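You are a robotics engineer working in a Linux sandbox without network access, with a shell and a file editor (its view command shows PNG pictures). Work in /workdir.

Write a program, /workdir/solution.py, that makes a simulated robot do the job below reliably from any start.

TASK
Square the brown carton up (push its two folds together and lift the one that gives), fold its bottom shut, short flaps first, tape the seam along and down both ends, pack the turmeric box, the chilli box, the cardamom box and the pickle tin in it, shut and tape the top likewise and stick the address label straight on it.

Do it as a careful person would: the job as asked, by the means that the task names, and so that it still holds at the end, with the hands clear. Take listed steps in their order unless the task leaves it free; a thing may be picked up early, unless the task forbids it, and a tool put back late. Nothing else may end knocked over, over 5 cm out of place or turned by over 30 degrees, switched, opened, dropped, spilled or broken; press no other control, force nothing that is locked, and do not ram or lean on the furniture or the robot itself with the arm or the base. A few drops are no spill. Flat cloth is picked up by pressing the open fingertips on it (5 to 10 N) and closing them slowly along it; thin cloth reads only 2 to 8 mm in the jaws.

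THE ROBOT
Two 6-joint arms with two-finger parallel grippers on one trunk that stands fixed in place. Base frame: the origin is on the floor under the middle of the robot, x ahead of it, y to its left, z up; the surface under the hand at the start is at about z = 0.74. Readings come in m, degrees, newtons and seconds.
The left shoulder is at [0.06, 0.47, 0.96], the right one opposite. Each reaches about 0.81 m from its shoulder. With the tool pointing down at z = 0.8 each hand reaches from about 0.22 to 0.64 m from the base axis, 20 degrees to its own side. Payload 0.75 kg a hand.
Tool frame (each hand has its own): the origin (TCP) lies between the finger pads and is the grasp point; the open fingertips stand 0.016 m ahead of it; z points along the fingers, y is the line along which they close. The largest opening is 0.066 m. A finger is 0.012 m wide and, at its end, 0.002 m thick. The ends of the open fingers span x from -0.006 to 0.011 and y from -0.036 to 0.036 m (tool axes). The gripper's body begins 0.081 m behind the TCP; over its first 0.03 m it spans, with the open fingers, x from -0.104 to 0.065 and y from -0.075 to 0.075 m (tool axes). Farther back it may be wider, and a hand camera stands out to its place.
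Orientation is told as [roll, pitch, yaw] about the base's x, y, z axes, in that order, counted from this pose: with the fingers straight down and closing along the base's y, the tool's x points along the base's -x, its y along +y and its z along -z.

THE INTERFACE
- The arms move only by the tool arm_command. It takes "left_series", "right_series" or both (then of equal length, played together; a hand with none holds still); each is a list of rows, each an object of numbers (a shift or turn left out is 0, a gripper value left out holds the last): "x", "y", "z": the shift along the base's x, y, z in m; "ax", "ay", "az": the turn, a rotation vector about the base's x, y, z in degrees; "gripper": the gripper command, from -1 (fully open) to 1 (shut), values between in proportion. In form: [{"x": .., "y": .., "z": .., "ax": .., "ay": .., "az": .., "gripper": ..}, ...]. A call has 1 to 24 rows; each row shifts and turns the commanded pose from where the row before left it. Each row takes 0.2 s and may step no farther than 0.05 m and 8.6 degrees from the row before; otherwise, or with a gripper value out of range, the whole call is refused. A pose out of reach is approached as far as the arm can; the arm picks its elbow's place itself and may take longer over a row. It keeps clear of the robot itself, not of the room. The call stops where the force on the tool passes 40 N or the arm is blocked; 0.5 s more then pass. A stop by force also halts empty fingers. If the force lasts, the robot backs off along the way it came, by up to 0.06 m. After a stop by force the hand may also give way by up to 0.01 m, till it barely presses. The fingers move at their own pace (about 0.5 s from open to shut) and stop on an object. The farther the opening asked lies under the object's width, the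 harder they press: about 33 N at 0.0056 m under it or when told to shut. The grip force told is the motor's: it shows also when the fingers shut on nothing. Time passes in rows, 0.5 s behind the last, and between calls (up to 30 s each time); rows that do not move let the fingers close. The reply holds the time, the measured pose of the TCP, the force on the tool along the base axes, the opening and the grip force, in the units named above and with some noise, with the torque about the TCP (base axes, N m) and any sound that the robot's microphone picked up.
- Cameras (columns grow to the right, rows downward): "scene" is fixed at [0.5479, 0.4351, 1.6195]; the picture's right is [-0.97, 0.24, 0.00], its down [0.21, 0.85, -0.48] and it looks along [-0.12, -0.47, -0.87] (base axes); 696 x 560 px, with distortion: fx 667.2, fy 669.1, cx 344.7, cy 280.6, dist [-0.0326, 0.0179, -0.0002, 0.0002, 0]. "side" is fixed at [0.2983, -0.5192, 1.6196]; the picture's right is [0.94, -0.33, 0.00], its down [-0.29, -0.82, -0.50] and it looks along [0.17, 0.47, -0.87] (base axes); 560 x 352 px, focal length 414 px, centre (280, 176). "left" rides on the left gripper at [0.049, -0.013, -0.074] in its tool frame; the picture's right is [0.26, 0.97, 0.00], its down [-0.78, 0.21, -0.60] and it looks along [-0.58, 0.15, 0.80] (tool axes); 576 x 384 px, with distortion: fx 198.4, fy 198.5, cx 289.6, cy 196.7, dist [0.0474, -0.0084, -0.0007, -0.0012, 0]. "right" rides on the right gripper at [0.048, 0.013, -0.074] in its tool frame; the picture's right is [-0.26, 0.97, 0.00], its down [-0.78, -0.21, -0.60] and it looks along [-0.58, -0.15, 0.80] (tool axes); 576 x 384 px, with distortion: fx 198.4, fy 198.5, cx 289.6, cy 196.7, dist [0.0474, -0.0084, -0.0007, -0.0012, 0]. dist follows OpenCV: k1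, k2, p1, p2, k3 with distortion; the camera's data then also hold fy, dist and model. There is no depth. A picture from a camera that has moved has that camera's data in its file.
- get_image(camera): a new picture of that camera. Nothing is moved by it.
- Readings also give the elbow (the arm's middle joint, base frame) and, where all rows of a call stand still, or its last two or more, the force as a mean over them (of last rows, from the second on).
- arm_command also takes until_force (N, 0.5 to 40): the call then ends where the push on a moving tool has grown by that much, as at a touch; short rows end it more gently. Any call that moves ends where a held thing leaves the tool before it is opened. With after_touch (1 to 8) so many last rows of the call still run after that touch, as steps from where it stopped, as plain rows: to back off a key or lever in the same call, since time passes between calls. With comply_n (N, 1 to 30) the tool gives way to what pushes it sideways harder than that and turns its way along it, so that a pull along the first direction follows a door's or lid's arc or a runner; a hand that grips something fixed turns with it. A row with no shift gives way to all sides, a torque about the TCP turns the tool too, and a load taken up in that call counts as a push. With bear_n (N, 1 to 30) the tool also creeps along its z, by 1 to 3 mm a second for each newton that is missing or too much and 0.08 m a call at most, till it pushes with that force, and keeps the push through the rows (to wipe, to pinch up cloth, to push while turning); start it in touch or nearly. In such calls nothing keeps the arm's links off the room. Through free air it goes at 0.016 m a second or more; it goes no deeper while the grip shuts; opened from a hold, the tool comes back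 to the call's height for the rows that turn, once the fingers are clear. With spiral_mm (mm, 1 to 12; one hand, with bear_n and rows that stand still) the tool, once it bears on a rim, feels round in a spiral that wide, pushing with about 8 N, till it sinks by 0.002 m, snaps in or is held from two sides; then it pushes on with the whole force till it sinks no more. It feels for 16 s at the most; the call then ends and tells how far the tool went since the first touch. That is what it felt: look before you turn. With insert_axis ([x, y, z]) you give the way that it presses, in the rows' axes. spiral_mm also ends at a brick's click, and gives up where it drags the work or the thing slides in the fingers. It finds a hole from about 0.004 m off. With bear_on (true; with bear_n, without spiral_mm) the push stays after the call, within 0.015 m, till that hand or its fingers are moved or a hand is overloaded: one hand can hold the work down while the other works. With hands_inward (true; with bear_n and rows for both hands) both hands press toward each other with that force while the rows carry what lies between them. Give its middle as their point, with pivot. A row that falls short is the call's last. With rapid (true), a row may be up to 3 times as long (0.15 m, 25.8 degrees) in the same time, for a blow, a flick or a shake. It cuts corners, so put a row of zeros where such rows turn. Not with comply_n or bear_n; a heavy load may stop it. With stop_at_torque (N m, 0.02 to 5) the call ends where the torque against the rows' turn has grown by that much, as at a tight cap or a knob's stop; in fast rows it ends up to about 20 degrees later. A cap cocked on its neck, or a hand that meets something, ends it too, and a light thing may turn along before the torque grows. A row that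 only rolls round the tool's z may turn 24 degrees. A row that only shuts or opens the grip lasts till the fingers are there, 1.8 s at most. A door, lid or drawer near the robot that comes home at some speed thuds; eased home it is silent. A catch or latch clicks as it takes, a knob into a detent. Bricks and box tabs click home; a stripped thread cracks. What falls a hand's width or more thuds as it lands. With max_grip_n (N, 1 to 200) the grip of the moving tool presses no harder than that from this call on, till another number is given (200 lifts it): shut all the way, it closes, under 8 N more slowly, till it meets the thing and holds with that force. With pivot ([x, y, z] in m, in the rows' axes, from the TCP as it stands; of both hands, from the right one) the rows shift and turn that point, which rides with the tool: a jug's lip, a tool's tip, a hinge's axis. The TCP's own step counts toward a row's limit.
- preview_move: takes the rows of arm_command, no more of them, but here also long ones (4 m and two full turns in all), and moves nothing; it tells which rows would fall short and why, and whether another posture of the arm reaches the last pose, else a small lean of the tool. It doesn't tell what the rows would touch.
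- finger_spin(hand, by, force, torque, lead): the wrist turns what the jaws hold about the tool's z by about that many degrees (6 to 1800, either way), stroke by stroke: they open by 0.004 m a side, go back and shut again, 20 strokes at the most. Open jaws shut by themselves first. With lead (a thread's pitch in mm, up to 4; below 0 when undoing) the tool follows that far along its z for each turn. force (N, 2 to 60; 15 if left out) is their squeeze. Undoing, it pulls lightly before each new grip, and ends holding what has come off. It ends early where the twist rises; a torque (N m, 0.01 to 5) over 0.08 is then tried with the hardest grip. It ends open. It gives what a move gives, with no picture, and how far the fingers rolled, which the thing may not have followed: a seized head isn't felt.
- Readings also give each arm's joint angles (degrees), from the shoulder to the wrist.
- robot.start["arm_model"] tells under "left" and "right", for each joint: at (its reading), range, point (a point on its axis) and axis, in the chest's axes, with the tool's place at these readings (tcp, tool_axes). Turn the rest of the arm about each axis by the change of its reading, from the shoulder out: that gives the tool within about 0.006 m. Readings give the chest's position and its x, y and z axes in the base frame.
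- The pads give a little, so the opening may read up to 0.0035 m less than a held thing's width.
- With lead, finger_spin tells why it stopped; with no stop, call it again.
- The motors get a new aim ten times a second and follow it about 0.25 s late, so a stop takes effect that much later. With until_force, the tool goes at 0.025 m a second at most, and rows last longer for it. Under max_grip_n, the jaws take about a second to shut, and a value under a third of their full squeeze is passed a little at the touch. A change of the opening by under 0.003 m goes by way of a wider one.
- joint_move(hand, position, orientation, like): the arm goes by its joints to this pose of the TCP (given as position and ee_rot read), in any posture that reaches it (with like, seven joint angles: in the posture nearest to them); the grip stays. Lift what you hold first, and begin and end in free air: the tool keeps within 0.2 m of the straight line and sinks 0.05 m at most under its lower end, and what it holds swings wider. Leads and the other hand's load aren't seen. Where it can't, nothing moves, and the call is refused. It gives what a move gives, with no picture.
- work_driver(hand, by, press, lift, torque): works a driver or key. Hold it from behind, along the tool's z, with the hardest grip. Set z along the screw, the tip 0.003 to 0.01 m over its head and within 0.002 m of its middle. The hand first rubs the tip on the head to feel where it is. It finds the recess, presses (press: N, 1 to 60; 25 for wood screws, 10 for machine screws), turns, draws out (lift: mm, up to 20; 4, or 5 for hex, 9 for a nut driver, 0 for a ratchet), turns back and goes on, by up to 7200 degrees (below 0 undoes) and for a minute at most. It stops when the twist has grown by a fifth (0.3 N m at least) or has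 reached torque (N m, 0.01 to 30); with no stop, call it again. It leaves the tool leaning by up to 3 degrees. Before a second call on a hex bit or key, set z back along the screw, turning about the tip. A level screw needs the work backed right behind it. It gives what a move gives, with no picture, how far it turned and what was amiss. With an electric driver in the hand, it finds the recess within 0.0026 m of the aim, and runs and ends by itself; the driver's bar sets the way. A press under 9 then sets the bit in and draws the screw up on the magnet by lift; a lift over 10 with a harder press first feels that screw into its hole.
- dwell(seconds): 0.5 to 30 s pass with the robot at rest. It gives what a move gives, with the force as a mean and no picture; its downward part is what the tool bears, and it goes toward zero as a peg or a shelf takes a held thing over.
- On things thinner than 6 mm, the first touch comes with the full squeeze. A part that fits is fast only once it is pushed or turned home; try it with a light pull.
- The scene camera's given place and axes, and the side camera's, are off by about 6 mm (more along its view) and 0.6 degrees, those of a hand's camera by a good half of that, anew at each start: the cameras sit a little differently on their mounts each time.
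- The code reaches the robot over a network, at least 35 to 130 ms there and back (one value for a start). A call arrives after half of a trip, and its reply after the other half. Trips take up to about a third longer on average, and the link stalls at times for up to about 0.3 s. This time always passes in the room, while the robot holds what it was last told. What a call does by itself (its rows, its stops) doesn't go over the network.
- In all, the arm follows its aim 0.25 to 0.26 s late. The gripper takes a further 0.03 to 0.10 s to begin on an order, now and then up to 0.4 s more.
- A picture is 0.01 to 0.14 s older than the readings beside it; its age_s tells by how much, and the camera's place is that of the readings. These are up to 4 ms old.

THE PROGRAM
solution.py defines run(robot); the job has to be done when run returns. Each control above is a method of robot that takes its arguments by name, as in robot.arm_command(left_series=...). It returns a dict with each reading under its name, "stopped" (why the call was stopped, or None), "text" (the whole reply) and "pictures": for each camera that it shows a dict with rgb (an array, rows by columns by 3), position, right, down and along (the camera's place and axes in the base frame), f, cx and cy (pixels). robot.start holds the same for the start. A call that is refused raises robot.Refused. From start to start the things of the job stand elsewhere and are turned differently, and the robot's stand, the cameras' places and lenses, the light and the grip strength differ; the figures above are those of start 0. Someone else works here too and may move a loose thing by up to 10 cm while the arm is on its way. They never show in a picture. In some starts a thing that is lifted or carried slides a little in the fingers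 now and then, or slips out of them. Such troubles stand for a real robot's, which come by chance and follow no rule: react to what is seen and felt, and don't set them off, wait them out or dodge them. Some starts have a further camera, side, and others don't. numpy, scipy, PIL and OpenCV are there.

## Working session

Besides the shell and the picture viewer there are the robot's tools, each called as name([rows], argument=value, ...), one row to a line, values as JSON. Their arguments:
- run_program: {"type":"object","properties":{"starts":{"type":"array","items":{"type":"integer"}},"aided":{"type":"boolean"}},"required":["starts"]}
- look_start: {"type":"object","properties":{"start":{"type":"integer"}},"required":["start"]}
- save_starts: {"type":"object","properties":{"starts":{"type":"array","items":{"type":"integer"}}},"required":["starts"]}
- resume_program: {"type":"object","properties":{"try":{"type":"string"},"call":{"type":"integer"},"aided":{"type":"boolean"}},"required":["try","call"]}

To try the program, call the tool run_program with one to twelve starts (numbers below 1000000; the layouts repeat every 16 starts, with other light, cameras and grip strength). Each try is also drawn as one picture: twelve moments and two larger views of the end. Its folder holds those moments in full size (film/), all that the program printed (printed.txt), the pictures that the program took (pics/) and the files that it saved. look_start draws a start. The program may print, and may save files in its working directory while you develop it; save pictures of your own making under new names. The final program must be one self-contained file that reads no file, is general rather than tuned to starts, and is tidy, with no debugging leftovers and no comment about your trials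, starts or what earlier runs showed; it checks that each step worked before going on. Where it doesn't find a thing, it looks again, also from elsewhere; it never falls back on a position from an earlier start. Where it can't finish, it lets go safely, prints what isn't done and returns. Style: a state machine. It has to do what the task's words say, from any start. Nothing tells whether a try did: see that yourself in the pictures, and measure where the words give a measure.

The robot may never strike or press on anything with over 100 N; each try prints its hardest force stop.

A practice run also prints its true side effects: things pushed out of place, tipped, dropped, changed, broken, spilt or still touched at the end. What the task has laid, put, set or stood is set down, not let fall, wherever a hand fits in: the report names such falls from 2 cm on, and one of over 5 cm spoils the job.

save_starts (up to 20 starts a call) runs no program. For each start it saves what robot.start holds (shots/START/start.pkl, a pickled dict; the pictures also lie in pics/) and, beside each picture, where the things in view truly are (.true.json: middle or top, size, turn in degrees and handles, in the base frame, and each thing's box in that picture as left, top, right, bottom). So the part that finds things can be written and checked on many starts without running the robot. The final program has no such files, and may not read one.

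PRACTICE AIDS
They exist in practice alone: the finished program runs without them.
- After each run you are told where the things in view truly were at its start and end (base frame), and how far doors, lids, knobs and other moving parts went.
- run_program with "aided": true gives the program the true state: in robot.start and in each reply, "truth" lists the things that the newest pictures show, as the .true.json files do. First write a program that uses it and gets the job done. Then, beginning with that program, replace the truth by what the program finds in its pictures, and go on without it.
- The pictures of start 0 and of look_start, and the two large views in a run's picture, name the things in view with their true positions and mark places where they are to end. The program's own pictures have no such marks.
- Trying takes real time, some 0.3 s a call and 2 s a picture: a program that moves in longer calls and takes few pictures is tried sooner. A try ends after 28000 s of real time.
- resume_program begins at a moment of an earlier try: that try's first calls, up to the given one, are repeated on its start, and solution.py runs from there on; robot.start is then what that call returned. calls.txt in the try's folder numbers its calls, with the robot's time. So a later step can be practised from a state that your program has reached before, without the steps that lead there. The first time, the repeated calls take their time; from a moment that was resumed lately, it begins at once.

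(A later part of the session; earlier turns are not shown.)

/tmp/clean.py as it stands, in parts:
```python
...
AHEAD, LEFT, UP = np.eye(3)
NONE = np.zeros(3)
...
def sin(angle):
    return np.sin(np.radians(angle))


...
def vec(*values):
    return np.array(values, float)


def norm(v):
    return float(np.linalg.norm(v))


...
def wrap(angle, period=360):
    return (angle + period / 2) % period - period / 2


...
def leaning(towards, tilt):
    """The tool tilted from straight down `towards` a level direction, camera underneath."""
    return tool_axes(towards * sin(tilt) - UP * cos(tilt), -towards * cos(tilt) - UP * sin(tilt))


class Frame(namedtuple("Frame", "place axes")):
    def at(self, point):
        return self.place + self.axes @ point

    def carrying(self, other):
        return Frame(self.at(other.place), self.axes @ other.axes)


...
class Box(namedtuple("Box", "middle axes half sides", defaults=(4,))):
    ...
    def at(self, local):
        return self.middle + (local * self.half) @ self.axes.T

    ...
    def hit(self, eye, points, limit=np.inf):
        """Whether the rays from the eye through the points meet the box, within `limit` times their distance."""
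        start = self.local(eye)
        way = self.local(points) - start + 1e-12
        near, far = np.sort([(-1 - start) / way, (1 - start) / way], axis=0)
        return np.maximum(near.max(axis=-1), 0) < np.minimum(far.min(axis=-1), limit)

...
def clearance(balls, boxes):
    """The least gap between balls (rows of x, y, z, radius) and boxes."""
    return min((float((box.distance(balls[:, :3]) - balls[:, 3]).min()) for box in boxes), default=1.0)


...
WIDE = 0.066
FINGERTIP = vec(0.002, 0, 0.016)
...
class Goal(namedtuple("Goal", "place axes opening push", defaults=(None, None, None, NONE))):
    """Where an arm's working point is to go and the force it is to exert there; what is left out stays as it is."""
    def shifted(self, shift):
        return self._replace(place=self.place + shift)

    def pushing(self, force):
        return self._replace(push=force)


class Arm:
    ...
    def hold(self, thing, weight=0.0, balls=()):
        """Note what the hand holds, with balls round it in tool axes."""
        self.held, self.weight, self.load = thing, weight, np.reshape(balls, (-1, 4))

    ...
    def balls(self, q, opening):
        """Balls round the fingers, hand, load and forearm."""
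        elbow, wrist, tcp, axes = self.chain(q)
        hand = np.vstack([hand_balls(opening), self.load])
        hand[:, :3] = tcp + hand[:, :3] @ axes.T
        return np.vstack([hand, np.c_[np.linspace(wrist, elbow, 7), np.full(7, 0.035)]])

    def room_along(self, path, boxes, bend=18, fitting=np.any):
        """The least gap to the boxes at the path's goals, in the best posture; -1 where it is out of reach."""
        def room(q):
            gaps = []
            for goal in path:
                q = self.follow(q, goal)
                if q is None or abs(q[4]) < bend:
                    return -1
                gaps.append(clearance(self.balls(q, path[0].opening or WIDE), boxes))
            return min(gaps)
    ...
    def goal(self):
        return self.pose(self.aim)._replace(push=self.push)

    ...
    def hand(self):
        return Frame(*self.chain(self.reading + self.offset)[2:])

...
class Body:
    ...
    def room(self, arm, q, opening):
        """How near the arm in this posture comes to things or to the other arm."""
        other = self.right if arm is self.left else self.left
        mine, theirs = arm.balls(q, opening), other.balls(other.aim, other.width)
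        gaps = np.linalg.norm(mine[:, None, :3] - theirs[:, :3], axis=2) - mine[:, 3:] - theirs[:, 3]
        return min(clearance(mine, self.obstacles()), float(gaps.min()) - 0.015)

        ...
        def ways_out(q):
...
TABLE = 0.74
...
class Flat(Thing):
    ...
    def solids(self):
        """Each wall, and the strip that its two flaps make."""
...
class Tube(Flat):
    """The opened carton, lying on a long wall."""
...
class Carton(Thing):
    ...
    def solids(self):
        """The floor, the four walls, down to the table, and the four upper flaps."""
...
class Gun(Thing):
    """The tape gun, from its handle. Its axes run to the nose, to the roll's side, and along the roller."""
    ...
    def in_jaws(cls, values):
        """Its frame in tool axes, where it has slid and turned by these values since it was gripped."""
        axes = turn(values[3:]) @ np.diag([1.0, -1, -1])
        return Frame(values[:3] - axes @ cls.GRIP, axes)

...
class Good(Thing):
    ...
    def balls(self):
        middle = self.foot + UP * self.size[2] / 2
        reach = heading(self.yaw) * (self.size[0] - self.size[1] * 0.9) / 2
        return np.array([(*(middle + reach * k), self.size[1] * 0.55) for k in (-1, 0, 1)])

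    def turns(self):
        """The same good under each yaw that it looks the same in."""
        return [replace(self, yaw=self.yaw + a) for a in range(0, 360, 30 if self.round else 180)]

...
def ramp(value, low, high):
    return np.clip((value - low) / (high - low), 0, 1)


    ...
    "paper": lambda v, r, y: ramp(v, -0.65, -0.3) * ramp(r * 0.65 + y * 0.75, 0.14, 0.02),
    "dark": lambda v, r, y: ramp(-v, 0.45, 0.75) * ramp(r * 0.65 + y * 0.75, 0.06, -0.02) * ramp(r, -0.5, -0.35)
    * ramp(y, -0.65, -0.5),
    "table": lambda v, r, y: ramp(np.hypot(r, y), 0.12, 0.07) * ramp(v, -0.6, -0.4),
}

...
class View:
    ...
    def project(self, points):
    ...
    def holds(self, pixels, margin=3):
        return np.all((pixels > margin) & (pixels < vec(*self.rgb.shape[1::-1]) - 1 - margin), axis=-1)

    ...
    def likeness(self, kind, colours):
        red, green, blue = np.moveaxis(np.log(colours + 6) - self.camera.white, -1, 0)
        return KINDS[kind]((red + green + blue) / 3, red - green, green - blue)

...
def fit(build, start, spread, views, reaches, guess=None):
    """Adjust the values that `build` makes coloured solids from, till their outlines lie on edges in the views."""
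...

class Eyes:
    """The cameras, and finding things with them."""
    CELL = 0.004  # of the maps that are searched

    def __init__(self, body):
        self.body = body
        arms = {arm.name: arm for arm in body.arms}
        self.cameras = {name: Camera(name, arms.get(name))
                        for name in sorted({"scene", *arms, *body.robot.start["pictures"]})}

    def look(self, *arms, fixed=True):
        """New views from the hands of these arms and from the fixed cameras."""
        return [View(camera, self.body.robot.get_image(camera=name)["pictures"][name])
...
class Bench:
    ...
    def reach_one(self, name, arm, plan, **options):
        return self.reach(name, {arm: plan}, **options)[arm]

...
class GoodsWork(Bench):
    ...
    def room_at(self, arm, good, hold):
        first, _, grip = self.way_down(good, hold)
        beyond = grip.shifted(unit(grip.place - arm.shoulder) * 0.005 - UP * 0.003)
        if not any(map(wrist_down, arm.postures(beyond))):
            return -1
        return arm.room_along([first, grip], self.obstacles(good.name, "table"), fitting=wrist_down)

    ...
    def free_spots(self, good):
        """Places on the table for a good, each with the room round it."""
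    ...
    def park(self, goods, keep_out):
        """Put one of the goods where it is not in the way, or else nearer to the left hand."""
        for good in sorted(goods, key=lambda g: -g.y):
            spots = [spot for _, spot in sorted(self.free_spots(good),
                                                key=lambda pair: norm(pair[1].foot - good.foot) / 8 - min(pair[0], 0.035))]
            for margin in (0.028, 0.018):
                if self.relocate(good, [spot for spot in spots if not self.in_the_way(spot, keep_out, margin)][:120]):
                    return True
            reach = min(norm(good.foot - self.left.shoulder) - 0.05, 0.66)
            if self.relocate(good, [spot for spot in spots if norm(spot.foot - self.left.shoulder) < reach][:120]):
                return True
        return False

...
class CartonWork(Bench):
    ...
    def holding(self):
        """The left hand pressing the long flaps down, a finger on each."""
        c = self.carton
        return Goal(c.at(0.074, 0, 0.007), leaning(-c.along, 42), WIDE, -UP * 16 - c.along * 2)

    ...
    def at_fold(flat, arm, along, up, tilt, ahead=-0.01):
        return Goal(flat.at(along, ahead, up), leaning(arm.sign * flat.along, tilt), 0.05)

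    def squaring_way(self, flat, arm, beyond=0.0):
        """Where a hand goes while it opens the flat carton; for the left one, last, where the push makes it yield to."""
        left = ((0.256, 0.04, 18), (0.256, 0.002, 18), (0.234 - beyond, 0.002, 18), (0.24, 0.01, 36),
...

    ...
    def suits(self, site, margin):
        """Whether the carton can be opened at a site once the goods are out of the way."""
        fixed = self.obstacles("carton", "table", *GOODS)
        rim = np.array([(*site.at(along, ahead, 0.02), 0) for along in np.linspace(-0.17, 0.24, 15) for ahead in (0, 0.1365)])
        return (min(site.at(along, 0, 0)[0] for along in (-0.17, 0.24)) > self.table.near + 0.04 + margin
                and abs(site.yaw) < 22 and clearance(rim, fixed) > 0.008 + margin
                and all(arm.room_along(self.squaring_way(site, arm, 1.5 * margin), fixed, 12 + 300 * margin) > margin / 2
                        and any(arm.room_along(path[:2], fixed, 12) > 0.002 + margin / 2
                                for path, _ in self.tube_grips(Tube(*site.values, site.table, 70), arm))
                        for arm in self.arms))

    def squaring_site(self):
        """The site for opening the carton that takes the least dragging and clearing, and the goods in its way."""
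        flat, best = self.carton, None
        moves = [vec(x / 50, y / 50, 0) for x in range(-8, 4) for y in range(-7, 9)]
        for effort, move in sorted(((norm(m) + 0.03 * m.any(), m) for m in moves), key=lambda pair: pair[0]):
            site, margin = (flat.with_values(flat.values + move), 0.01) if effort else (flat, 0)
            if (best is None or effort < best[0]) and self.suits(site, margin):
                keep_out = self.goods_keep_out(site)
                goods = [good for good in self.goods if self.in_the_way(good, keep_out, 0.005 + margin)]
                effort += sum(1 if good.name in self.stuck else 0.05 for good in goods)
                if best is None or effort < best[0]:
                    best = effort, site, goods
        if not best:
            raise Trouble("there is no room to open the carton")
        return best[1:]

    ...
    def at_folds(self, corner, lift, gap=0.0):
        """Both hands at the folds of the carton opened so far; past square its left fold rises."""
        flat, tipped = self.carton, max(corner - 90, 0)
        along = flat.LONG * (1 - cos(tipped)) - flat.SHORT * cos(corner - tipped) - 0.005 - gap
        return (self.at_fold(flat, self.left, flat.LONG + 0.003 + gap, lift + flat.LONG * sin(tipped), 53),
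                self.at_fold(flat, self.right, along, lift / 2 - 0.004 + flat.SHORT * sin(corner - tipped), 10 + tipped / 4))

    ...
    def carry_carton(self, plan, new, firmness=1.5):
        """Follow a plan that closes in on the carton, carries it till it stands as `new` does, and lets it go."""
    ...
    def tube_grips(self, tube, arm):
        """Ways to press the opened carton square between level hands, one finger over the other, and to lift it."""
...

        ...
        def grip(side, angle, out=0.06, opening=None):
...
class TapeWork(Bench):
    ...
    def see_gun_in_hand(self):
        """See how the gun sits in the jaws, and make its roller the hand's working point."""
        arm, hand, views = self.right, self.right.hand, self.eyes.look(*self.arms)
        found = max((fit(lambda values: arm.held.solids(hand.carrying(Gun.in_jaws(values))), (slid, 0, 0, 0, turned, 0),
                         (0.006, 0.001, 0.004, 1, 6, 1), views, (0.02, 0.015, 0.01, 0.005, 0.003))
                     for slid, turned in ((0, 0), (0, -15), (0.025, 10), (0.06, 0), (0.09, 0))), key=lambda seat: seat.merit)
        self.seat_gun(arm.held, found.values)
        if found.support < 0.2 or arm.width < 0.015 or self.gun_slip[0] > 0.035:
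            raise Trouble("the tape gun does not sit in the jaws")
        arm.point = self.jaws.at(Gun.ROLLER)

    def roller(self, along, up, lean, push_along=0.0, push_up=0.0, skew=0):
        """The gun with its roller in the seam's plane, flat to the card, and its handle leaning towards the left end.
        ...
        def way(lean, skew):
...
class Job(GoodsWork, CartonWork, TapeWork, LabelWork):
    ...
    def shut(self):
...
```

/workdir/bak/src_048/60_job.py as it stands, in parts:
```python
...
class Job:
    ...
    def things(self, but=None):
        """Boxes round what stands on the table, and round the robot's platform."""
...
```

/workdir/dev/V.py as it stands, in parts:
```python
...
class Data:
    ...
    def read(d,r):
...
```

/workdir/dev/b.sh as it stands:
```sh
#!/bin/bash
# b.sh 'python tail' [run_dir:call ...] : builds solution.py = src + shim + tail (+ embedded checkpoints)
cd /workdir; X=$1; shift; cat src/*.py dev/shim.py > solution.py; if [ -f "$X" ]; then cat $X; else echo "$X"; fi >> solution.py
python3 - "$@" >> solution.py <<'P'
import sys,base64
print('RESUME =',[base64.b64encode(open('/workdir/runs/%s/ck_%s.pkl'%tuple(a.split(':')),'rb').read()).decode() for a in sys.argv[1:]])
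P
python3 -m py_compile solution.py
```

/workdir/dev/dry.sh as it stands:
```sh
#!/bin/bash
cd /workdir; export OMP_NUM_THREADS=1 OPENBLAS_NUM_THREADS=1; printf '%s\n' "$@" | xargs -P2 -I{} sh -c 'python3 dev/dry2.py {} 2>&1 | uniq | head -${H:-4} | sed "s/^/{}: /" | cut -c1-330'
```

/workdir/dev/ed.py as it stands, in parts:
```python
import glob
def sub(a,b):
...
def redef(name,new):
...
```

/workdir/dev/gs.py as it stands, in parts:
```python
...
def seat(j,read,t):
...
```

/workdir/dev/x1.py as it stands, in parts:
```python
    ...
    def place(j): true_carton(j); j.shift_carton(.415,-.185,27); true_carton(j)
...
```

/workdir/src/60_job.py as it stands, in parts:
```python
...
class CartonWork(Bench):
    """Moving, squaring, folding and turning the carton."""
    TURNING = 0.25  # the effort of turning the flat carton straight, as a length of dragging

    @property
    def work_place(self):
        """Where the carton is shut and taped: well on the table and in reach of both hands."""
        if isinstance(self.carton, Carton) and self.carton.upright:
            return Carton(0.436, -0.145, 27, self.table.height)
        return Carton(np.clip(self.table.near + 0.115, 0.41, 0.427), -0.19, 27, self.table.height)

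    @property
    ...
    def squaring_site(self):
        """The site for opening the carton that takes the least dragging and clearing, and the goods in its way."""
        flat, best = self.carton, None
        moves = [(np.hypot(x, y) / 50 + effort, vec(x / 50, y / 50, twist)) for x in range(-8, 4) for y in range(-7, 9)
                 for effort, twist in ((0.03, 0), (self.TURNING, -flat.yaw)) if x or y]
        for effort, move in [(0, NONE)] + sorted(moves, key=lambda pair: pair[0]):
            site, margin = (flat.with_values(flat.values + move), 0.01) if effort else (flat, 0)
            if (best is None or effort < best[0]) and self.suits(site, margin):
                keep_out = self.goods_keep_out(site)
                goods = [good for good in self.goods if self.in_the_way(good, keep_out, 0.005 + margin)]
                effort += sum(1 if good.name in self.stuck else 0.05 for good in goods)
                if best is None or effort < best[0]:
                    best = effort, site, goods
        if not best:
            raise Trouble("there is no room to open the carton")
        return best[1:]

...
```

run_program(starts=[7,14,10,5], aided=true)

```text
start 7: the program ran to its end; ended at 161 s after 91 calls; force stops 0; side effects: none; picture: runs/076_start7/film.png
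truly, at the start (base frame, m): brown carton middle [0.501, -0.207, 0.742], turned -101.0 degrees; turmeric box middle [0.395, 0.243, 0.757], turned 103.0 degrees; brown carton inside top [0.457, -0.198, 0.828], turned -101.0 degrees; chilli box middle [0.371, 0.132, 0.757], turned 26.0 degrees; cardamom box middle [0.398, 0.026, 0.755], turned -151.0 degrees; pickle tin middle [0.555, -0.014, 0.761], turned -155.0 degrees; address label middle [0.576, 0.165, 0.815], turned -108.0 degrees; brown carton back bottom flap middle [0.375, -0.355, 0.752], turned to 0.0 degrees (shut 90.0, open 0.0); brown carton front bottom flap middle [0.409, -0.188, 0.742], turned to 0.0 degrees (shut 90.0, open 0.0); brown carton left bottom flap middle [0.42, -0.155, 0.749], turned to 0.0 degrees (shut 90.0, open 0.0); brown carton back wall middle [0.467, -0.374, 0.752], turned to 178.0 degrees (shut 90.0, open 0.0); brown carton right bottom flap middle [0.372, -0.39, 0.745], turned to -0.0 degrees (shut 90.0, open 0.0); brown carton left wall middle [0.508, -0.173, 0.749], turned to 2.0 degrees (shut 90.0, open 0.0); brown carton right wall middle [0.46, -0.408, 0.745], turned to 2.0 degrees (shut 90.0, open 0.0); brown carton back top flap middle [0.559, -0.392, 0.752], turned to 0.0 degrees (shut 90.0, open 0.0); brown carton front top flap middle [0.593, -0.226, 0.742], turned to 0.0 degrees (shut 90.0, open 0.0)
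truly, at the end (base frame, m): brown carton middle [0.38, -0.228, 0.742], turned -90.0 degrees; turmeric box middle [0.395, 0.243, 0.757], turned 103.0 degrees; chilli box middle [0.371, 0.132, 0.757], turned 26.0 degrees; cardamom box middle [0.47, 0.069, 0.755], turned 135.0 degrees; pickle tin middle [0.555, -0.014, 0.761], turned -155.0 degrees; address label middle [0.576, 0.165, 0.815], turned -108.0 degrees; brown carton left wall middle [0.381, -0.127, 0.827], turned to 75.8 degrees (shut 90.0, open 0.0); brown carton back wall middle [0.38, -0.27, 0.91], turned to 104.2 degrees (shut 90.0, open 0.0); brown carton left bottom flap middle [0.291, -0.127, 0.827], turned to 0.0 degrees (shut 90.0, open 0.0); brown carton back bottom flap middle [0.286, -0.269, 0.91], turned to 0.0 degrees (shut 90.0, open 0.0); brown carton left top flap middle [0.47, -0.127, 0.827], turned to 0.0 degrees (shut 90.0, open 0.0); brown carton right wall middle [0.38, -0.371, 0.826], turned to 75.8 degrees (shut 90.0, open 0.0); brown carton back top flap middle [0.474, -0.27, 0.91], turned to 0.0 degrees (shut 90.0, open 0.0); brown carton right bottom flap middle [0.29, -0.37, 0.825], turned to -0.0 degrees (shut 90.0, open 0.0); brown carton right top flap middle [0.47, -0.371, 0.825], turned to -0.0 degrees (shut 90.0, open 0.0); brown carton front bottom flap middle [0.286, -0.228, 0.742], turned to 0.2 degrees (shut 90.0, open 0.0)
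truly, parts that move: brown carton back bottom flap turns from 90 (shut) to 0 (open) degrees: 0 at the start, 0 to 0 on the way, 0 at the end; brown carton front bottom flap turns from 90 (shut) to 0 (open) degrees: 0 at the start, 0 to 0.2 on the way, 0.2 at the end; brown carton left bottom flap turns from 90 (shut) to 0 (open) degrees: 0 at the start, 0 to 0 on the way, 0 at the end; brown carton back wall turns from 90 (shut) to 0 (open) degrees: 178 at the start, 45 to 178 on the way, 104.2 at the end; brown carton right bottom flap turns from 90 (shut) to 0 (open) degrees: -0 at the start, -0 to -0 on the way, -0 at the end; brown carton left wall turns from 90 (shut) to 0 (open) degrees: 2 at the start, 2 to 135 on the way, 75.8 at the end; brown carton right wall turns from 90 (shut) to 0 (open) degrees: 2 at the start, 2 to 135 on the way, 75.8 at the end; brown carton back top flap turns from 90 (shut) to 0 (open) degrees: 0 at the start, 0 to 0 on the way, 0 at the end
halted

start 14: the program ran to its end; ended at 154 s after 91 calls; force stops 0; side effects: none; picture: runs/076_start14/film.png
truly, at the start (base frame, m): brown carton middle [0.449, -0.202, 0.742], turned -75.0 degrees; turmeric box middle [0.373, 0.025, 0.757], turned 98.0 degrees; brown carton inside top [0.406, -0.213, 0.828], turned -75.0 degrees; chilli box middle [0.344, 0.161, 0.757], turned -138.0 degrees; cardamom box middle [0.48, 0.088, 0.755], turned -82.0 degrees; pickle tin middle [0.521, 0.216, 0.761], turned -166.0 degrees; address label middle [0.621, 0.057, 0.815], turned -119.0 degrees; brown carton left bottom flap middle [0.353, -0.191, 0.749], turned to 0.0 degrees (shut 90.0, open 0.0); brown carton left wall middle [0.44, -0.168, 0.749], turned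 to 2.0 degrees (shut 90.0, open 0.0); brown carton front bottom flap middle [0.359, -0.226, 0.742], turned to 0.0 degrees (shut 90.0, open 0.0); brown carton left top flap middle [0.527, -0.144, 0.749], turned to 0.0 degrees (shut 90.0, open 0.0); brown carton front top flap middle [0.54, -0.177, 0.742], turned to 0.0 degrees (shut 90.0, open 0.0); brown carton back bottom flap middle [0.403, -0.39, 0.752], turned to 0.0 degrees (shut 90.0, open 0.0); brown carton back wall middle [0.494, -0.366, 0.752], turned to 178.0 degrees (shut 90.0, open 0.0); brown carton right bottom flap middle [0.416, -0.423, 0.745], turned to -0.0 degrees (shut 90.0, open 0.0); brown carton right wall middle [0.503, -0.4, 0.745], turned to 2.0 degrees (shut 90.0, open 0.0)
truly, at the end (base frame, m): brown carton middle [0.435, -0.153, 0.742], turned -74.0 degrees; turmeric box middle [0.401, 0.264, 0.757], turned 148.0 degrees; chilli box middle [0.344, 0.161, 0.757], turned -138.0 degrees; cardamom box middle [0.48, 0.088, 0.755], turned -82.0 degrees; pickle tin middle [0.521, 0.216, 0.761], turned -166.0 degrees; address label middle [0.621, 0.057, 0.815], turned -119.0 degrees; brown carton left wall middle [0.408, -0.061, 0.825], turned to 72.2 degrees (shut 90.0, open 0.0); brown carton left bottom flap middle [0.322, -0.086, 0.825], turned to 0.0 degrees (shut 90.0, open 0.0); brown carton left top flap middle [0.495, -0.036, 0.825], turned to 0.0 degrees (shut 90.0, open 0.0); brown carton back wall middle [0.449, -0.203, 0.907], turned to 107.8 degrees (shut 90.0, open 0.0); brown carton right wall middle [0.476, -0.295, 0.824], turned to 72.2 degrees (shut 90.0, open 0.0); brown carton back bottom flap middle [0.359, -0.229, 0.907], turned to 0.0 degrees (shut 90.0, open 0.0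); brown carton right bottom flap middle [0.39, -0.32, 0.824], turned to -0.0 degrees (shut 90.0, open 0.0); brown carton back top flap middle [0.54, -0.177, 0.907], turned to 0.0 degrees (shut 90.0, open 0.0); brown carton front bottom flap middle [0.345, -0.179, 0.742], turned to 0.1 degrees (shut 90.0, open 0.0); brown carton right top flap middle [0.562, -0.27, 0.824], turned to -0.0 degrees (shut 90.0, open 0.0)
truly, parts that move: brown carton left bottom flap turns from 90 (shut) to 0 (open) degrees: 0 at the start, 0 to 0 on the way, 0 at the end; brown carton left wall turns from 90 (shut) to 0 (open) degrees: 2 at the start, 2 to 135 on the way, 72.2 at the end; brown carton front bottom flap turns from 90 (shut) to 0 (open) degrees: 0 at the start, 0 to 0.1 on the way, 0.1 at the end; brown carton left top flap turns from 90 (shut) to 0 (open) degrees: 0 at the start, 0 to 0 on the way, 0 at the end; brown carton front top flap turns from 90 (shut) to 0 (open) degrees: 0 at the start, 0 to 0 on the way, 0 at the end; brown carton back bottom flap turns from 90 (shut) to 0 (open) degrees: 0 at the start, 0 to 0 on the way, 0 at the end; brown carton back wall turns from 90 (shut) to 0 (open) degrees: 178 at the start, 45 to 178 on the way, 107.8 at the end; brown carton right bottom flap turns from 90 (shut) to 0 (open) degrees: -0 at the start, -0 to -0 on the way, -0 at the end
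halted

start 10: the program ran to its end; ended at 130 s after 77 calls; force stops 0; side effects: none; picture: runs/076_start10/film.png
truly, at the start (base frame, m): brown carton middle [0.39, -0.166, 0.742], turned -80.0 degrees; turmeric box middle [0.323, 0.043, 0.757], turned 47.0 degrees; brown carton inside top [0.346, -0.174, 0.828], turned -80.0 degrees; chilli box middle [0.364, 0.286, 0.757], turned 94.0 degrees; cardamom box middle [0.481, 0.057, 0.755], turned -59.0 degrees; pickle tin middle [0.34, 0.173, 0.761], turned -124.0 degrees; address label middle [0.621, 0.108, 0.815], turned -113.0 degrees; brown carton left wall middle [0.384, -0.132, 0.749], turned to 2.0 degrees (shut 90.0, open 0.0); brown carton left bottom flap middle [0.296, -0.148, 0.749], turned to 0.0 degrees (shut 90.0, open 0.0); brown carton front bottom flap middle [0.298, -0.183, 0.742], turned to 0.0 degrees (shut 90.0, open 0.0); brown carton left top flap middle [0.473, -0.116, 0.749], turned to 0.0 degrees (shut 90.0, open 0.0); brown carton front top flap middle [0.483, -0.15, 0.742], turned to 0.0 degrees (shut 90.0, open 0.0); brown carton back wall middle [0.42, -0.334, 0.752], turned to 178.0 degrees (shut 90.0, open 0.0); brown carton back bottom flap middle [0.328, -0.35, 0.752], turned to 0.0 degrees (shut 90.0, open 0.0); brown carton back top flap middle [0.512, -0.317, 0.752], turned to 0.0 degrees (shut 90.0, open 0.0); carton leaflet middle [0.701, -0.217, 0.873], turned -88.0 degrees
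truly, at the end (base frame, m): brown carton middle [0.401, -0.211, 0.742], turned -82.0 degrees; turmeric box middle [0.438, 0.153, 0.757], turned 46.0 degrees; chilli box middle [0.364, 0.286, 0.757], turned 94.0 degrees; cardamom box middle [0.481, 0.057, 0.755], turned -59.0 degrees; pickle tin middle [0.34, 0.173, 0.761], turned -124.0 degrees; address label middle [0.621, 0.108, 0.815], turned -113.0 degrees; brown carton left wall middle [0.387, -0.112, 0.826], turned to 74.9 degrees (shut 90.0, open 0.0); brown carton back wall middle [0.408, -0.254, 0.91], turned to 105.1 degrees (shut 90.0, open 0.0); brown carton left bottom flap middle [0.298, -0.125, 0.826], turned to 0.0 degrees (shut 90.0, open 0.0); brown carton back bottom flap middle [0.315, -0.268, 0.91], turned to 0.0 degrees (shut 90.0, open 0.0); brown carton back top flap middle [0.501, -0.241, 0.91], turned to 0.0 degrees (shut 90.0, open 0.0); brown carton left top flap middle [0.476, -0.099, 0.826], turned to 0.0 degrees (shut 90.0, open 0.0); brown carton right wall middle [0.422, -0.353, 0.825], turned to 74.9 degrees (shut 90.0, open 0.0); brown carton right bottom flap middle [0.333, -0.366, 0.825], turned to -0.0 degrees (shut 90.0, open 0.0); brown carton right top flap middle [0.511, -0.34, 0.825], turned to -0.0 degrees (shut 90.0, open 0.0); brown carton front bottom flap middle [0.309, -0.224, 0.742], turned to 0.3 degrees (shut 90.0, open 0.0)
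truly, parts that move: brown carton left wall turns from 90 (shut) to 0 (open) degrees: 2 at the start, 2 to 135 on the way, 74.9 at the end; brown carton left bottom flap turns from 90 (shut) to 0 (open) degrees: 0 at the start, 0 to 0 on the way, 0 at the end; brown carton front bottom flap turns from 90 (shut) to 0 (open) degrees: 0 at the start, 0 to 0.3 on the way, 0.3 at the end; brown carton left top flap turns from 90 (shut) to 0 (open) degrees: 0 at the start, 0 to 0 on the way, 0 at the end; brown carton front top flap turns from 90 (shut) to 0 (open) degrees: 0 at the start, 0 to 0 on the way, 0 at the end; brown carton back wall turns from 90 (shut) to 0 (open) degrees: 178 at the start, 45 to 178 on the way, 105.1 at the end; brown carton back bottom flap turns from 90 (shut) to 0 (open) degrees: 0 at the start, 0 to 0 on the way, 0 at the end; brown carton back top flap turns from 90 (shut) to 0 (open) degrees: 0 at the start, 0 to 0 on the way, 0 at the end
halted

start 5: the program ran to its end; ended at 189 s after 115 calls; force stops 0; side effects: none; picture: runs/076_start5/film.png
truly, at the start (base frame, m): brown carton middle [0.531, -0.216, 0.742], turned -98.0 degrees; turmeric box middle [0.413, -0.015, 0.757], turned 93.0 degrees; brown carton inside top [0.487, -0.21, 0.828], turned -98.0 degrees; chilli box middle [0.358, 0.141, 0.757], turned -142.0 degrees; cardamom box middle [0.497, 0.106, 0.755], turned 18.0 degrees; pickle tin middle [0.574, 0.2, 0.761], turned 134.0 degrees; address label middle [0.616, 0.065, 0.815], turned -90.0 degrees; brown carton left bottom flap middle [0.447, -0.169, 0.749], turned to 0.0 degrees (shut 90.0, open 0.0); brown carton front bottom flap middle [0.438, -0.203, 0.742], turned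 to 0.0 degrees (shut 90.0, open 0.0); brown carton left wall middle [0.536, -0.181, 0.749], turned to 2.0 degrees (shut 90.0, open 0.0); brown carton back bottom flap middle [0.415, -0.371, 0.752], turned to 0.0 degrees (shut 90.0, open 0.0); brown carton right bottom flap middle [0.414, -0.407, 0.745], turned to -0.0 degrees (shut 90.0, open 0.0); brown carton back wall middle [0.508, -0.384, 0.752], turned to 178.0 degrees (shut 90.0, open 0.0); brown carton left top flap middle [0.625, -0.194, 0.749], turned to 0.0 degrees (shut 90.0, open 0.0); brown carton front top flap middle [0.624, -0.229, 0.742], turned to 0.0 degrees (shut 90.0, open 0.0)
truly, at the end (base frame, m): brown carton middle [0.371, -0.22, 0.742], turned -90.0 degrees; turmeric box middle [0.472, 0.209, 0.757], turned 148.0 degrees; chilli box middle [0.358, 0.141, 0.757], turned -142.0 degrees; cardamom box middle [0.497, 0.106, 0.755], turned 18.0 degrees; pickle tin middle [0.574, 0.2, 0.761], turned 134.0 degrees; address label middle [0.616, 0.065, 0.815], turned -90.0 degrees; brown carton left wall middle [0.371, -0.121, 0.826], turned to 74.7 degrees (shut 90.0, open 0.0); brown carton back wall middle [0.371, -0.265, 0.909], turned to 105.3 degrees (shut 90.0, open 0.0); brown carton left bottom flap middle [0.281, -0.12, 0.826], turned to 0.0 degrees (shut 90.0, open 0.0); brown carton back bottom flap middle [0.277, -0.264, 0.909], turned to 0.0 degrees (shut 90.0, open 0.0); brown carton left top flap middle [0.461, -0.121, 0.826], turned to 0.0 degrees (shut 90.0, open 0.0); brown carton right wall middle [0.37, -0.364, 0.825], turned to 74.7 degrees (shut 90.0, open 0.0); brown carton back top flap middle [0.464, -0.265, 0.909], turned to 0.0 degrees (shut 90.0, open 0.0); brown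 carton right bottom flap middle [0.28, -0.364, 0.825], turned to -0.0 degrees (shut 90.0, open 0.0); brown carton right top flap middle [0.46, -0.364, 0.825], turned to -0.0 degrees (shut 90.0, open 0.0); brown carton front bottom flap middle [0.277, -0.22, 0.742], turned to 0.3 degrees (shut 90.0, open 0.0)
truly, parts that move: brown carton left bottom flap turns from 90 (shut) to 0 (open) degrees: 0 at the start, 0 to 0 on the way, 0 at the end; brown carton front bottom flap turns from 90 (shut) to 0 (open) degrees: 0 at the start, 0 to 0.3 on the way, 0.3 at the end; brown carton left wall turns from 90 (shut) to 0 (open) degrees: 2 at the start, 2 to 135 on the way, 74.7 at the end; brown carton back bottom flap turns from 90 (shut) to 0 (open) degrees: 0 at the start, 0 to 0 on the way, 0 at the end; brown carton right bottom flap turns from 90 (shut) to 0 (open) degrees: -0 at the start, -0 to -0 on the way, -0 at the end; brown carton back wall turns from 90 (shut) to 0 (open) degrees: 178 at the start, 45 to 178 on the way, 105.3 at the end; brown carton left top flap turns from 90 (shut) to 0 (open) degrees: 0 at the start, 0 to 0 on the way, 0 at the end; brown carton front top flap turns from 90 (shut) to 0 (open) degrees: 0 at the start, 0 to 0.1 on the way, 0.1 at the end
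halted
```

```bash
cd /workdir && python3 - <<'E'
exec(open('/workdir/dev/ed.py').read())
sub('''    TURNING = 0.25  # the effort of turning the flat carton straight, as a length of dragging
''','')
sub("(self.TURNING, -flat.yaw)","(0.15, -flat.yaw)")
sub('''that takes the least dragging and clearing, and the goods in its way.''','''that takes the least dragging, turning and clearing; the goods in its way.''')
sub('''count)



class Eyes''','''count)


class Eyes''')
E
cat src/*.py > /tmp/clean.py; awk 'length>120{print NR": "$0}' /tmp/clean.py; grep -n -B3 -A1 '^# -----' /tmp/clean.py | cut -c1-60 | head -90
cat > /tmp/unused.py <<'E'
import ast,re,collections
s=open('/tmp/clean.py').read(); t=ast.parse(s)
use=collections.Counter(); defs=[]
for n in ast.walk(t):
    if isinstance(n,ast.Name) and isinstance(n.ctx,ast.Load): use[n.id]+=1
    if isinstance(n,ast.Attribute) and isinstance(n.ctx,ast.Load): use[n.attr]+=1
    if isinstance(n,(ast.FunctionDef,ast.ClassDef)): defs.append(n.name)
    if isinstance(n,ast.Name) and isinstance(n.ctx,ast.Store): defs.append(n.id)
    if isinstance(n,ast.Attribute) and isinstance(n.ctx,ast.Store): defs.append(n.attr)
    if isinstance(n,ast.alias): defs.append(n.asname or n.name)
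print('never used:',sorted({d for d in defs if not use[d]}))
for f in ast.walk(t):
    if isinstance(f,ast.FunctionDef):
        L={n.id for n in ast.walk(f) if isinstance(n,ast.Name) and isinstance(n.ctx,ast.Load)}
        S={n.id for n in ast.walk(f) if isinstance(n,ast.Name) and isinstance(n.ctx,ast.Store)}|{a.arg for a in f.args.args}
        if S-L-{'_','self','cls'}: print(f.name,S-L-{'_','self'})
print(set(re.findall(r'"(\w+)": lambda',s)),[k for k in re.findall(r'"(\w+)": lambda',s) if s.count('"%s"'%k)<2], s.count('likeness("table"'))
E
python3 /tmp/unused.py
```

```text
487:         ways = [out + middle + home[::-1] for out, middle, home in product(ways_out(arm.aim), ([], [self.REST]), ways_out(end))]
767:         return [(kind, Box(frame.at(middle), frame.axes, vec(*half), sides)) for kind, middle, half, sides in self.PARTS]
782:     LIES = {0: (0.029, 0), 180: (0.021, 4), -90: (0.032, 21), 90: (0.017, 7)}  # the handle's height and slope at each roll
968:         return np.all([self.holds(self.project(points))] + [~box.hit(self.place, points, 1) for box in self.screens], axis=0)
980:         """For rows of four points on a face of card: how far the inner two differ in tint from the outer; NaN where hidden."""
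1041:         middles, spans = (np.array(column)[marks.solid] for column in zip(*[(s.middle, s.axes * s.half) for _, s in solids]))
1179:                  + [(thing.values, thing.spread, thing.values) for thing in things] + [([TABLE], [0.004], [things[0].table])])
1381:         arm.hold(self.things.pop(good.name), 1.2, np.c_[(good.balls()[:, :3] - hand.place) @ hand.axes, np.full(3, 0.022)])
1416:                 ends = (end for spot in spots for end in sorted(spot.turns(), key=lambda s: abs(wrap(s.yaw - turned.yaw)))[:2])
1434:                                                 key=lambda pair: norm(pair[1].foot - good.foot) / 8 - min(pair[0], 0.035))]
1457:         room, turned = max(((min(self.room_at(self.right, turned, hold), 0.02) - abs(wrap(turned.yaw - 65)) / 1e5, turned)
1476:             return Goal(c.at(along - short, out * side, good.grip_height + 0.008 - c.DEPTH + lift) + axes @ FINGERTIP, axes)
1518:         """Where a hand goes while it opens the flat carton; for the left one, last, where the push makes it yield to."""
1535:         rim = np.array([(*site.at(along, ahead, 0.02), 0) for along in np.linspace(-0.17, 0.24, 15) for ahead in (0, 0.1365)])
1538:                 and all(arm.room_along(self.squaring_way(site, arm, 1.5 * margin), fixed, 12 + 300 * margin) > margin / 2
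1586:                 self.at_fold(flat, self.right, along, lift / 2 - 0.004 + flat.SHORT * sin(corner - tipped), 10 + tipped / 4))
1640:         """Take the carton by its ends, square it, and put it at a place. A hand that cannot face its end slants, shut."""
1650:                 yield ([goal(first + UP * up, facing, tilt, 0, gap) for up, gap in ((0, 0.03), (0, 1e-4), (0, 0), (0.01, 0))]
1651:                        + [goal(last + UP * up, place.along, tilt, 0, gap) for up, gap in ((0.01, 0), (0, 0), (0, 0.025))])
1653:             self.carry_carton(plan, replace(c, x=place.x, y=place.y, yaw=place.yaw, corner=90), 1.4 if c.upright else 0.6)
1683:         body.move(left=[Goal(c.at(0.1, 0, 0.05)), Goal(c.at(0.1, 0.04, 0.05), None, 0.035), Goal(c.at(0.082, 0.04, 0.025)),
1737:         way = self.reach_one("carton", self.left, lambda: [[self.holding.shifted(UP * up).pushing(NONE) for up in (0.078, 0)]])
1865:             return [Goal(last + nose * (gun.LENGTH * (1 - cos(a)) - short * min(a / 30, 1)) + UP * (gun.LENGTH * sin(a) + up),
1890:                      for slid, turned in ((0, 0), (0, -15), (0.025, 10), (0.06, 0), (0.09, 0))), key=lambda seat: seat.merit)
1911:         Rolling wrenches the gun in the jaws unless it lies nearly flat. Where the table leaves no room for that, it dabs.
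1922:         """Over the left edge to a stand-off, onto that end, down it, and away over the blade; from its first-th step on."""
1926:             return [roller(0.124, 0.018, 8, 2, -8), roller(0.14, 0.02, 14, 2), roller(0.162, 0.02, 25), roller(0.162, 0.002, 50),
1928:                     roller(0.14, -0.038, 38), roller(0.16, -0.05, 14), roller(0.19, -0.055, 14), roller(0.195, 0.06, 20)]
2082:         self.reach_one("feeder", arm, lambda: [[Goal(feeder.foot + UP * 0.17 - towards * back, leaning(towards, 35), WIDE)]
19-    """A step did not work."""
20-
21-
22:# -------------------------------------------------------
23-
--
141-    return min((float((box.distance(balls[:, :3]) - ball
142-
143-
144:# ------------------------------------------------------
145-
--
560-                self.swing(arm, self.REST)
561-
562-
563:# ------------------------------------------------------
564-
--
878-                for ahead, size in ((0, self.LABEL[:2]),
879-
880-
881:# ------------------------------------------------------
882-
--
1183-        return placed(found.values), found
1184-
1185-
1186:# -----------------------------------------------------
1187-
--
1343-        self.see(name)
1344-
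1345-
1346:# -----------------------------------------------------
1347-
--
1488-        body.move(right=[inside(0.008, 0.034, 0.04), in
1489-
1490-
1491:# -----------------------------------------------------
1492-
--
1760-        self.carry_carton(plan, new)
1761-
1762-
1763:# -----------------------------------------------------
1764-
--
2048-        return max((0, 90, 180, -90), key=lambda side: 
2049-
2050-
2051:# -----------------------------------------------------
2052-
--
2130-        return abs(seen.values[4]) if seen.sure else No
2131-
2132-
2133:# -----------------------------------------------------
2134-
never used: ['_']
{'paper', 'table', 'green', 'tape', 'yellow', 'red', 'tin', 'dark', 'card'} [] 0
```

```bash
cd /workdir && cp /tmp/clean.py /tmp/before.py && grep -n '"table"' src/40_sight.py dev/shim.py | cut -c1-150; python3 - <<'E'
exec(open('/workdir/dev/ed.py').read())
sub('''    "table": lambda v, r, y: ramp(np.hypot(r, y), 0.12, 0.07) * ramp(v, -0.6, -0.4),
''','')
sub('''    "dark": lambda v, r, y: ramp(-v, 0.45, 0.75) * ramp(r * 0.65 + y * 0.75, 0.06, -0.02) * ramp(r, -0.5, -0.35)
    * ramp(y, -0.65, -0.5),''','''    "dark": lambda v, r, y: (ramp(-v, 0.45, 0.75) * ramp(r * 0.65 + y * 0.75, 0.06, -0.02) * ramp(r, -0.5, -0.35)
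                             * ramp(y, -0.65, -0.5)),''')
sub('''        ways = [out + middle + home[::-1] for out, middle, home in product(ways_out(arm.aim), ([], [self.REST]), ways_out(end))]''',
'''        ways = [out + middle + home[::-1]
                for out, middle, home in product(ways_out(arm.aim), ([], [self.REST]), ways_out(end))]''')
sub('''vec(*half), sides)) for kind, middle, half, sides in self.PARTS]''','''vec(*half), sides))
                for kind, middle, half, sides in self.PARTS]''')
sub("# the handle's height and slope at each roll","# by roll: the handle's height and slope")
sub('''        return np.all([self.holds(self.project(points))] + [~box.hit(self.place, points, 1) for box in self.screens], axis=0)''',
'''        unscreened = [~box.hit(self.place, points, 1) for box in self.screens]
        return np.all([self.holds(self.project(points))] + unscreened, axis=0)''')
sub('''For rows of four points on a face of card: how far the inner two differ in tint from the outer; NaN where hidden.''','''For rows of four points on card: how far the inner two differ in tint from the outer; NaN where hidden.''')
sub('''        middles, spans = (np.array(column)[marks.solid] for column in zip(*[(s.middle, s.axes * s.half) for _, s in solids]))''',
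'''        middles = np.array([solid.middle for _, solid in solids])[marks.solid]
        spans = np.array([solid.axes * solid.half for _, solid in solids])[marks.solid]''')
sub('''for thing in things] + [([TABLE], [0.004], [things[0].table])])''','''for thing in things]
                 + [([TABLE], [0.004], [things[0].table])])''')
sub('''        arm.hold(self.things.pop(good.name), 1.2, np.c_[(good.balls()[:, :3] - hand.place) @ hand.axes, np.full(3, 0.022)])''',
'''        balls = np.c_[(good.balls()[:, :3] - hand.place) @ hand.axes, np.full(3, 0.022)]
        arm.hold(self.things.pop(good.name), 1.2, balls)''')
sub('''ends = (end for spot in spots for end in sorted(''','''ends = (end for spot in spots
                        for end in sorted(''')
sub('''            spots = [spot for _, spot in sorted(self.free_spots(good),
                                                key=lambda pair: norm(pair[1].foot - good.foot) / 8 - min(pair[0], 0.035))]''',
'''            spots = [spot for _, spot in sorted(
                self.free_spots(good), key=lambda pair: norm(pair[1].foot - good.foot) / 8 - min(pair[0], 0.035))]''')
sub('''        room, turned = max(((min(self.room_at(self.right, turned, hold), 0.02) - abs(wrap(turned.yaw - 65)) / 1e5, turned)
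                            for turned in good.turns()), key=lambda grip: grip[0])
        return turned if room > 0.006 else None''','''        def room(turned):
            return min(self.room_at(self.right, turned, hold), 0.02) - abs(wrap(turned.yaw - 65)) / 1e5
        best = max(good.turns(), key=room)
        return best if room(best) > 0.006 else None''')
sub('''            return Goal(c.at(along - short, out * side, good.grip_height + 0.008 - c.DEPTH + lift) + axes @ FINGERTIP, axes)''',
'''            tcp = c.at(along - short, out * side, good.grip_height + 0.008 - c.DEPTH + lift)
            return Goal(tcp + axes @ FINGERTIP, axes)''')
sub('''Where a hand goes while it opens the flat carton; for the left one, last, where the push makes it yield to.''','''Where a hand goes to open the flat carton; for the left one, last, where the push makes it yield to.''')
sub('''0.02), 0) for along in np.linspace(-0.17, 0.24, 15) for ahead''','''0.02), 0)
                        for along in np.linspace(-0.17, 0.24, 15) for ahead''')
sub('''        return (min(site.at(along, 0, 0)[0] for along in (-0.17, 0.24)) > self.table.near + 0.04 + margin
                and abs(site.yaw) < 22 and clearance(rim, fixed) > 0.008 + margin
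                and all(arm.room_along(self.squaring_way(site, arm, 1.5 * margin), fixed, 12 + 300 * margin) > margin / 2
                        and any(arm.room_along(path[:2], fixed, 12) > 0.002 + margin / 2
                                for path, _ in self.tube_grips(Tube(*site.values, site.table, 70), arm))
                        for arm in self.arms))''','''
        def can_work(arm):
            return (arm.room_along(self.squaring_way(site, arm, 1.5 * margin), fixed, 12 + 300 * margin) > margin / 2
                    and any(arm.room_along(path[:2], fixed, 12) > 0.002 + margin / 2
                            for path, _ in self.tube_grips(Tube(*site.values, site.table, 70), arm)))
        return (min(site.at(along, 0, 0)[0] for along in (-0.17, 0.24)) > self.table.near + 0.04 + margin
                and abs(site.yaw) < 22 and clearance(rim, fixed) > 0.008 + margin and all(map(can_work, self.arms)))''')
sub('''        return (self.at_fold(flat, self.left, flat.LONG + 0.003 + gap, lift + flat.LONG * sin(tipped), 53),
                self.at_fold(flat, self.right, along, lift / 2 - 0.004 + flat.SHORT * sin(corner - tipped), 10 + tipped / 4))''',
'''        up = lift / 2 - 0.004 + flat.SHORT * sin(corner - tipped)
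        return (self.at_fold(flat, self.left, flat.LONG + 0.003 + gap, lift + flat.LONG * sin(tipped), 53),
                self.at_fold(flat, self.right, along, up, 10 + tipped / 4))''')
sub('''Take the carton by its ends, square it, and put it at a place. A hand that cannot face its end slants, shut.''','''Take the carton by its ends and put it square at a place. A hand that cannot face its end slants, shut.''')
sub('''                yield ([goal(first + UP * up, facing, tilt, 0, gap) for up, gap in ((0, 0.03), (0, 1e-4), (0, 0), (0.01, 0))]
                       + [goal(last + UP * up, place.along, tilt, 0, gap) for up, gap in ((0.01, 0), (0, 0), (0, 0.025))])''',
'''                yield ([goal(first + UP * up, facing, tilt, 0, gap)
                        for up, gap in ((0, 0.03), (0, 1e-4), (0, 0), (0.01, 0))]
                       + [goal(last + UP * up, place.along, tilt, 0, gap)
                          for up, gap in ((0.01, 0), (0, 0), (0, 0.025))])''')
sub('''            self.carry_carton(plan, replace(c, x=place.x, y=place.y, yaw=place.yaw, corner=90), 1.4 if c.upright else 0.6)''',
'''            new = replace(c, x=place.x, y=place.y, yaw=place.yaw, corner=90)
            self.carry_carton(plan, new, 1.4 if c.upright else 0.6)''')
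sub('''Goal(c.at(0.1, 0.04, 0.05), None, 0.035), Goal(c.at(0.082, 0.04, 0.025)),
                        on, on.pushing''','''Goal(c.at(0.1, 0.04, 0.05), None, 0.035),
                        Goal(c.at(0.082, 0.04, 0.025)), on, on.pushing''')
sub('''self.reach_one("carton", self.left, lambda: [[self.holding.shifted(UP * up).pushing(NONE) for up in (0.078, 0)]])''','''self.reach_one("carton", self.left, lambda: [
            [self.holding.shifted(UP * up).pushing(NONE) for up in (0.078, 0)]])''')
sub('''short * min(a / 30, 1)) + UP * (gun.LENGTH * sin(a) + up),
                         leaning(nose, a * 0.55))''','''short * min(a / 30, 1))
                         + UP * (gun.LENGTH * sin(a) + up), leaning(nose, a * 0.55))''')
sub('''        found = max((fit(lambda values: arm.held.solids(hand.carrying(Gun.in_jaws(values))), (slid, 0, 0, 0, turned, 0),
                         (0.006, 0.001, 0.004, 1, 6, 1), views, (0.02, 0.015, 0.01, 0.005, 0.003))
                     for slid, turned in ((0, 0), (0, -15), (0.025, 10), (0.06, 0), (0.09, 0))), key=lambda seat: seat.merit)''',
'''        fits = [fit(lambda values: arm.held.solids(hand.carrying(Gun.in_jaws(values))), (slid, 0, 0, 0, turned, 0),
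                    (0.006, 0.001, 0.004, 1, 6, 1), views, (0.02, 0.015, 0.01, 0.005, 0.003))
                for slid, turned in ((0, 0), (0, -15), (0.025, 10), (0.06, 0), (0.09, 0))]
        found = max(fits, key=lambda seat: seat.merit)''')
sub('''        Rolling wrenches the gun in the jaws unless it lies nearly flat. Where the table leaves no room for that, it dabs.''','''        Rolling wrenches the gun in the jaws unless it lies nearly flat.
        Where the table leaves no room for that, it dabs.''')
sub('''Over the left edge to a stand-off, onto that end, down it, and away over the blade; from its first-th step on.''','''Over the left edge to a stand-off, onto that end, down it, and away over the blade; from step `first` on.''')
sub('''            return [roller(0.124, 0.018, 8, 2, -8), roller(0.14, 0.02, 14, 2), roller(0.162, 0.02, 25), roller(0.162, 0.002, 50),
                    skewed(0.149, -0.011, flat), skewed(0.136, -0.011, flat, -push, -1), low, low.pushing(NONE),
                    roller(0.14, -0.038, 38), roller(0.16, -0.05, 14), roller(0.19, -0.055, 14), roller(0.195, 0.06, 20)]''',
'''            return [roller(0.124, 0.018, 8, 2, -8), roller(0.14, 0.02, 14, 2), roller(0.162, 0.02, 25),
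                    roller(0.162, 0.002, 50), skewed(0.149, -0.011, flat), skewed(0.136, -0.011, flat, -push, -1),
                    low, low.pushing(NONE), roller(0.14, -0.038, 38), roller(0.16, -0.05, 14),
                    roller(0.19, -0.055, 14), roller(0.195, 0.06, 20)]''')
sub('''lambda: [[Goal(feeder.foot + UP * 0.17 - towards * back, leaning(towards, 35), WIDE)]
                                               for back in (0.04, 0.08)])''','''lambda: [
            [Goal(feeder.foot + UP * 0.17 - towards * back, leaning(towards, 35), WIDE)] for back in (0.04, 0.08)])''')
E
cat src/*.py > /tmp/clean.py; awk 'length>120{print NR": "$0}' /tmp/clean.py; python3 /tmp/unused.py
dev/b.sh /tmp/std.txt; H=3 dev/dry.sh $(seq 96 127) | grep -v "is done" | cut -c1-110
```

```text
src/40_sight.py:20:    "table": lambda v, r, y: ramp(np.hypot(r, y), 0.12, 0.07) * ramp(v, -0.6, -0.4),
never used: ['_']
{'card', 'green', 'red', 'yellow', 'paper', 'tin', 'tape', 'dark'} [] 0
97: 97 dry ok, t 876.2 pics 235 cpu 9 {'find_things': 1, 'make_room': 4, 'square_up': 1, 'judge_opening': 1, '
96: 96 dry ok, t 848.4 pics 229 cpu 10 {'find_things': 1, 'make_room': 3, 'square_up': 1, 'judge_opening': 1, 
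98: 98 dry ok, t 866.8 pics 232 cpu 8 {'find_things': 1, 'make_room': 3, 'square_up': 1, 'judge_opening': 1, '
99: 99 dry ok, t 882.2 pics 232 cpu 11 {'find_things': 1, 'make_room': 3, 'square_up': 1, 'judge_opening': 1, 
100: 100 dry ok, t 895.2 pics 235 cpu 11 {'find_things': 1, 'make_room': 4, 'square_up': 1, 'judge_opening': 1
101: 101 dry ok, t 861.0 pics 232 cpu 9 {'find_things': 1, 'make_room': 3, 'square_up': 1, 'judge_opening': 1,
103: 103 dry ok, t 864.4 pics 232 cpu 9 {'find_things': 1, 'make_room': 3, 'square_up': 1, 'judge_opening': 1,
102: 102 dry ok, t 869.6 pics 232 cpu 11 {'find_things': 1, 'make_room': 3, 'square_up': 1, 'judge_opening': 1
104: 104 dry ok, t 857.4 pics 232 cpu 9 {'find_things': 1, 'make_room': 4, 'square_up': 1, 'judge_opening': 1,
105: 105 dry ok, t 862.0 pics 232 cpu 9 {'find_things': 1, 'make_room': 4, 'square_up': 1, 'judge_opening': 1,
107: 107 dry ok, t 830.8 pics 226 cpu 9 {'find_things': 1, 'make_room': 2, 'square_up': 1, 'judge_opening': 1,
106: 106 dry ok, t 845.0 pics 224 cpu 10 {'find_things': 1, 'make_room': 2, 'square_up': 1, 'judge_opening': 1
109: 109 dry ok, t 858.6 pics 232 cpu 9 {'find_things': 1, 'make_room': 3, 'square_up': 1, 'judge_opening': 1,
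108: 108 dry ok, t 899.8 pics 238 cpu 11 {'find_things': 1, 'make_room': 6, 'square_up': 1, 'judge_opening': 1
110: 110 dry ok, t 851.0 pics 232 cpu 10 {'find_things': 1, 'make_room': 3, 'square_up': 1, 'judge_opening': 1
111: 111 dry ok, t 811.6 pics 218 cpu 10 {'find_things': 1, 'make_room': 1, 'square_up': 1, 'judge_opening': 1
113: 113 dry ok, t 886.2 pics 235 cpu 10 {'find_things': 1, 'make_room': 4, 'square_up': 1, 'judge_opening': 1
112: 112 dry ok, t 849.2 pics 229 cpu 11 {'find_things': 1, 'make_room': 3, 'square_up': 1, 'judge_opening': 1
114: 114 dry ok, t 867.6 pics 232 cpu 9 {'find_things': 1, 'make_room': 3, 'square_up': 1, 'judge_opening': 1,
115: 115 dry ok, t 882.8 pics 232 cpu 13 {'find_things': 1, 'make_room': 3, 'square_up': 1, 'judge_opening': 1
116: 116 dry ok, t 887.6 pics 235 cpu 11 {'find_things': 1, 'make_room': 4, 'square_up': 1, 'judge_opening': 1
117: 117 dry ok, t 859.8 pics 232 cpu 9 {'find_things': 1, 'make_room': 3, 'square_up': 1, 'judge_opening': 1,
119: 119 dry ok, t 883.0 pics 235 cpu 10 {'find_things': 1, 'make_room': 4, 'square_up': 1, 'judge_opening': 1
118: 118 dry ok, t 868.6 pics 232 cpu 12 {'find_things': 1, 'make_room': 3, 'square_up': 1, 'judge_opening': 1
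120: 120 dry ok, t 858.0 pics 232 cpu 9 {'find_things': 1, 'make_room': 4, 'square_up': 1, 'judge_opening': 1,
121: 121 dry ok, t 860.2 pics 232 cpu 9 {'find_things': 1, 'make_room': 4, 'square_up': 1, 'judge_opening': 1,
123: 123 dry ok, t 831.0 pics 226 cpu 8 {'find_things': 1, 'make_room': 2, 'square_up': 1, 'judge_opening': 1,
122: 122 dry ok, t 840.8 pics 224 cpu 9 {'find_things': 1, 'make_room': 2, 'square_up': 1, 'judge_opening': 1,
125: 125 dry ok, t 857.4 pics 232 cpu 9 {'find_things': 1, 'make_room': 3, 'square_up': 1, 'judge_opening': 1,
124: 124 dry ok, t 899.2 pics 238 cpu 10 {'find_things': 1, 'make_room': 6, 'square_up': 1, 'judge_opening': 1
126: 126 dry ok, t 850.4 pics 232 cpu 8 {'find_things': 1, 'make_room': 3, 'square_up': 1, 'judge_opening': 1,
127: 127 dry ok, t 811.8 pics 218 cpu 8 {'find_things': 1, 'make_room': 1, 'square_up': 1, 'judge_opening': 1,
```

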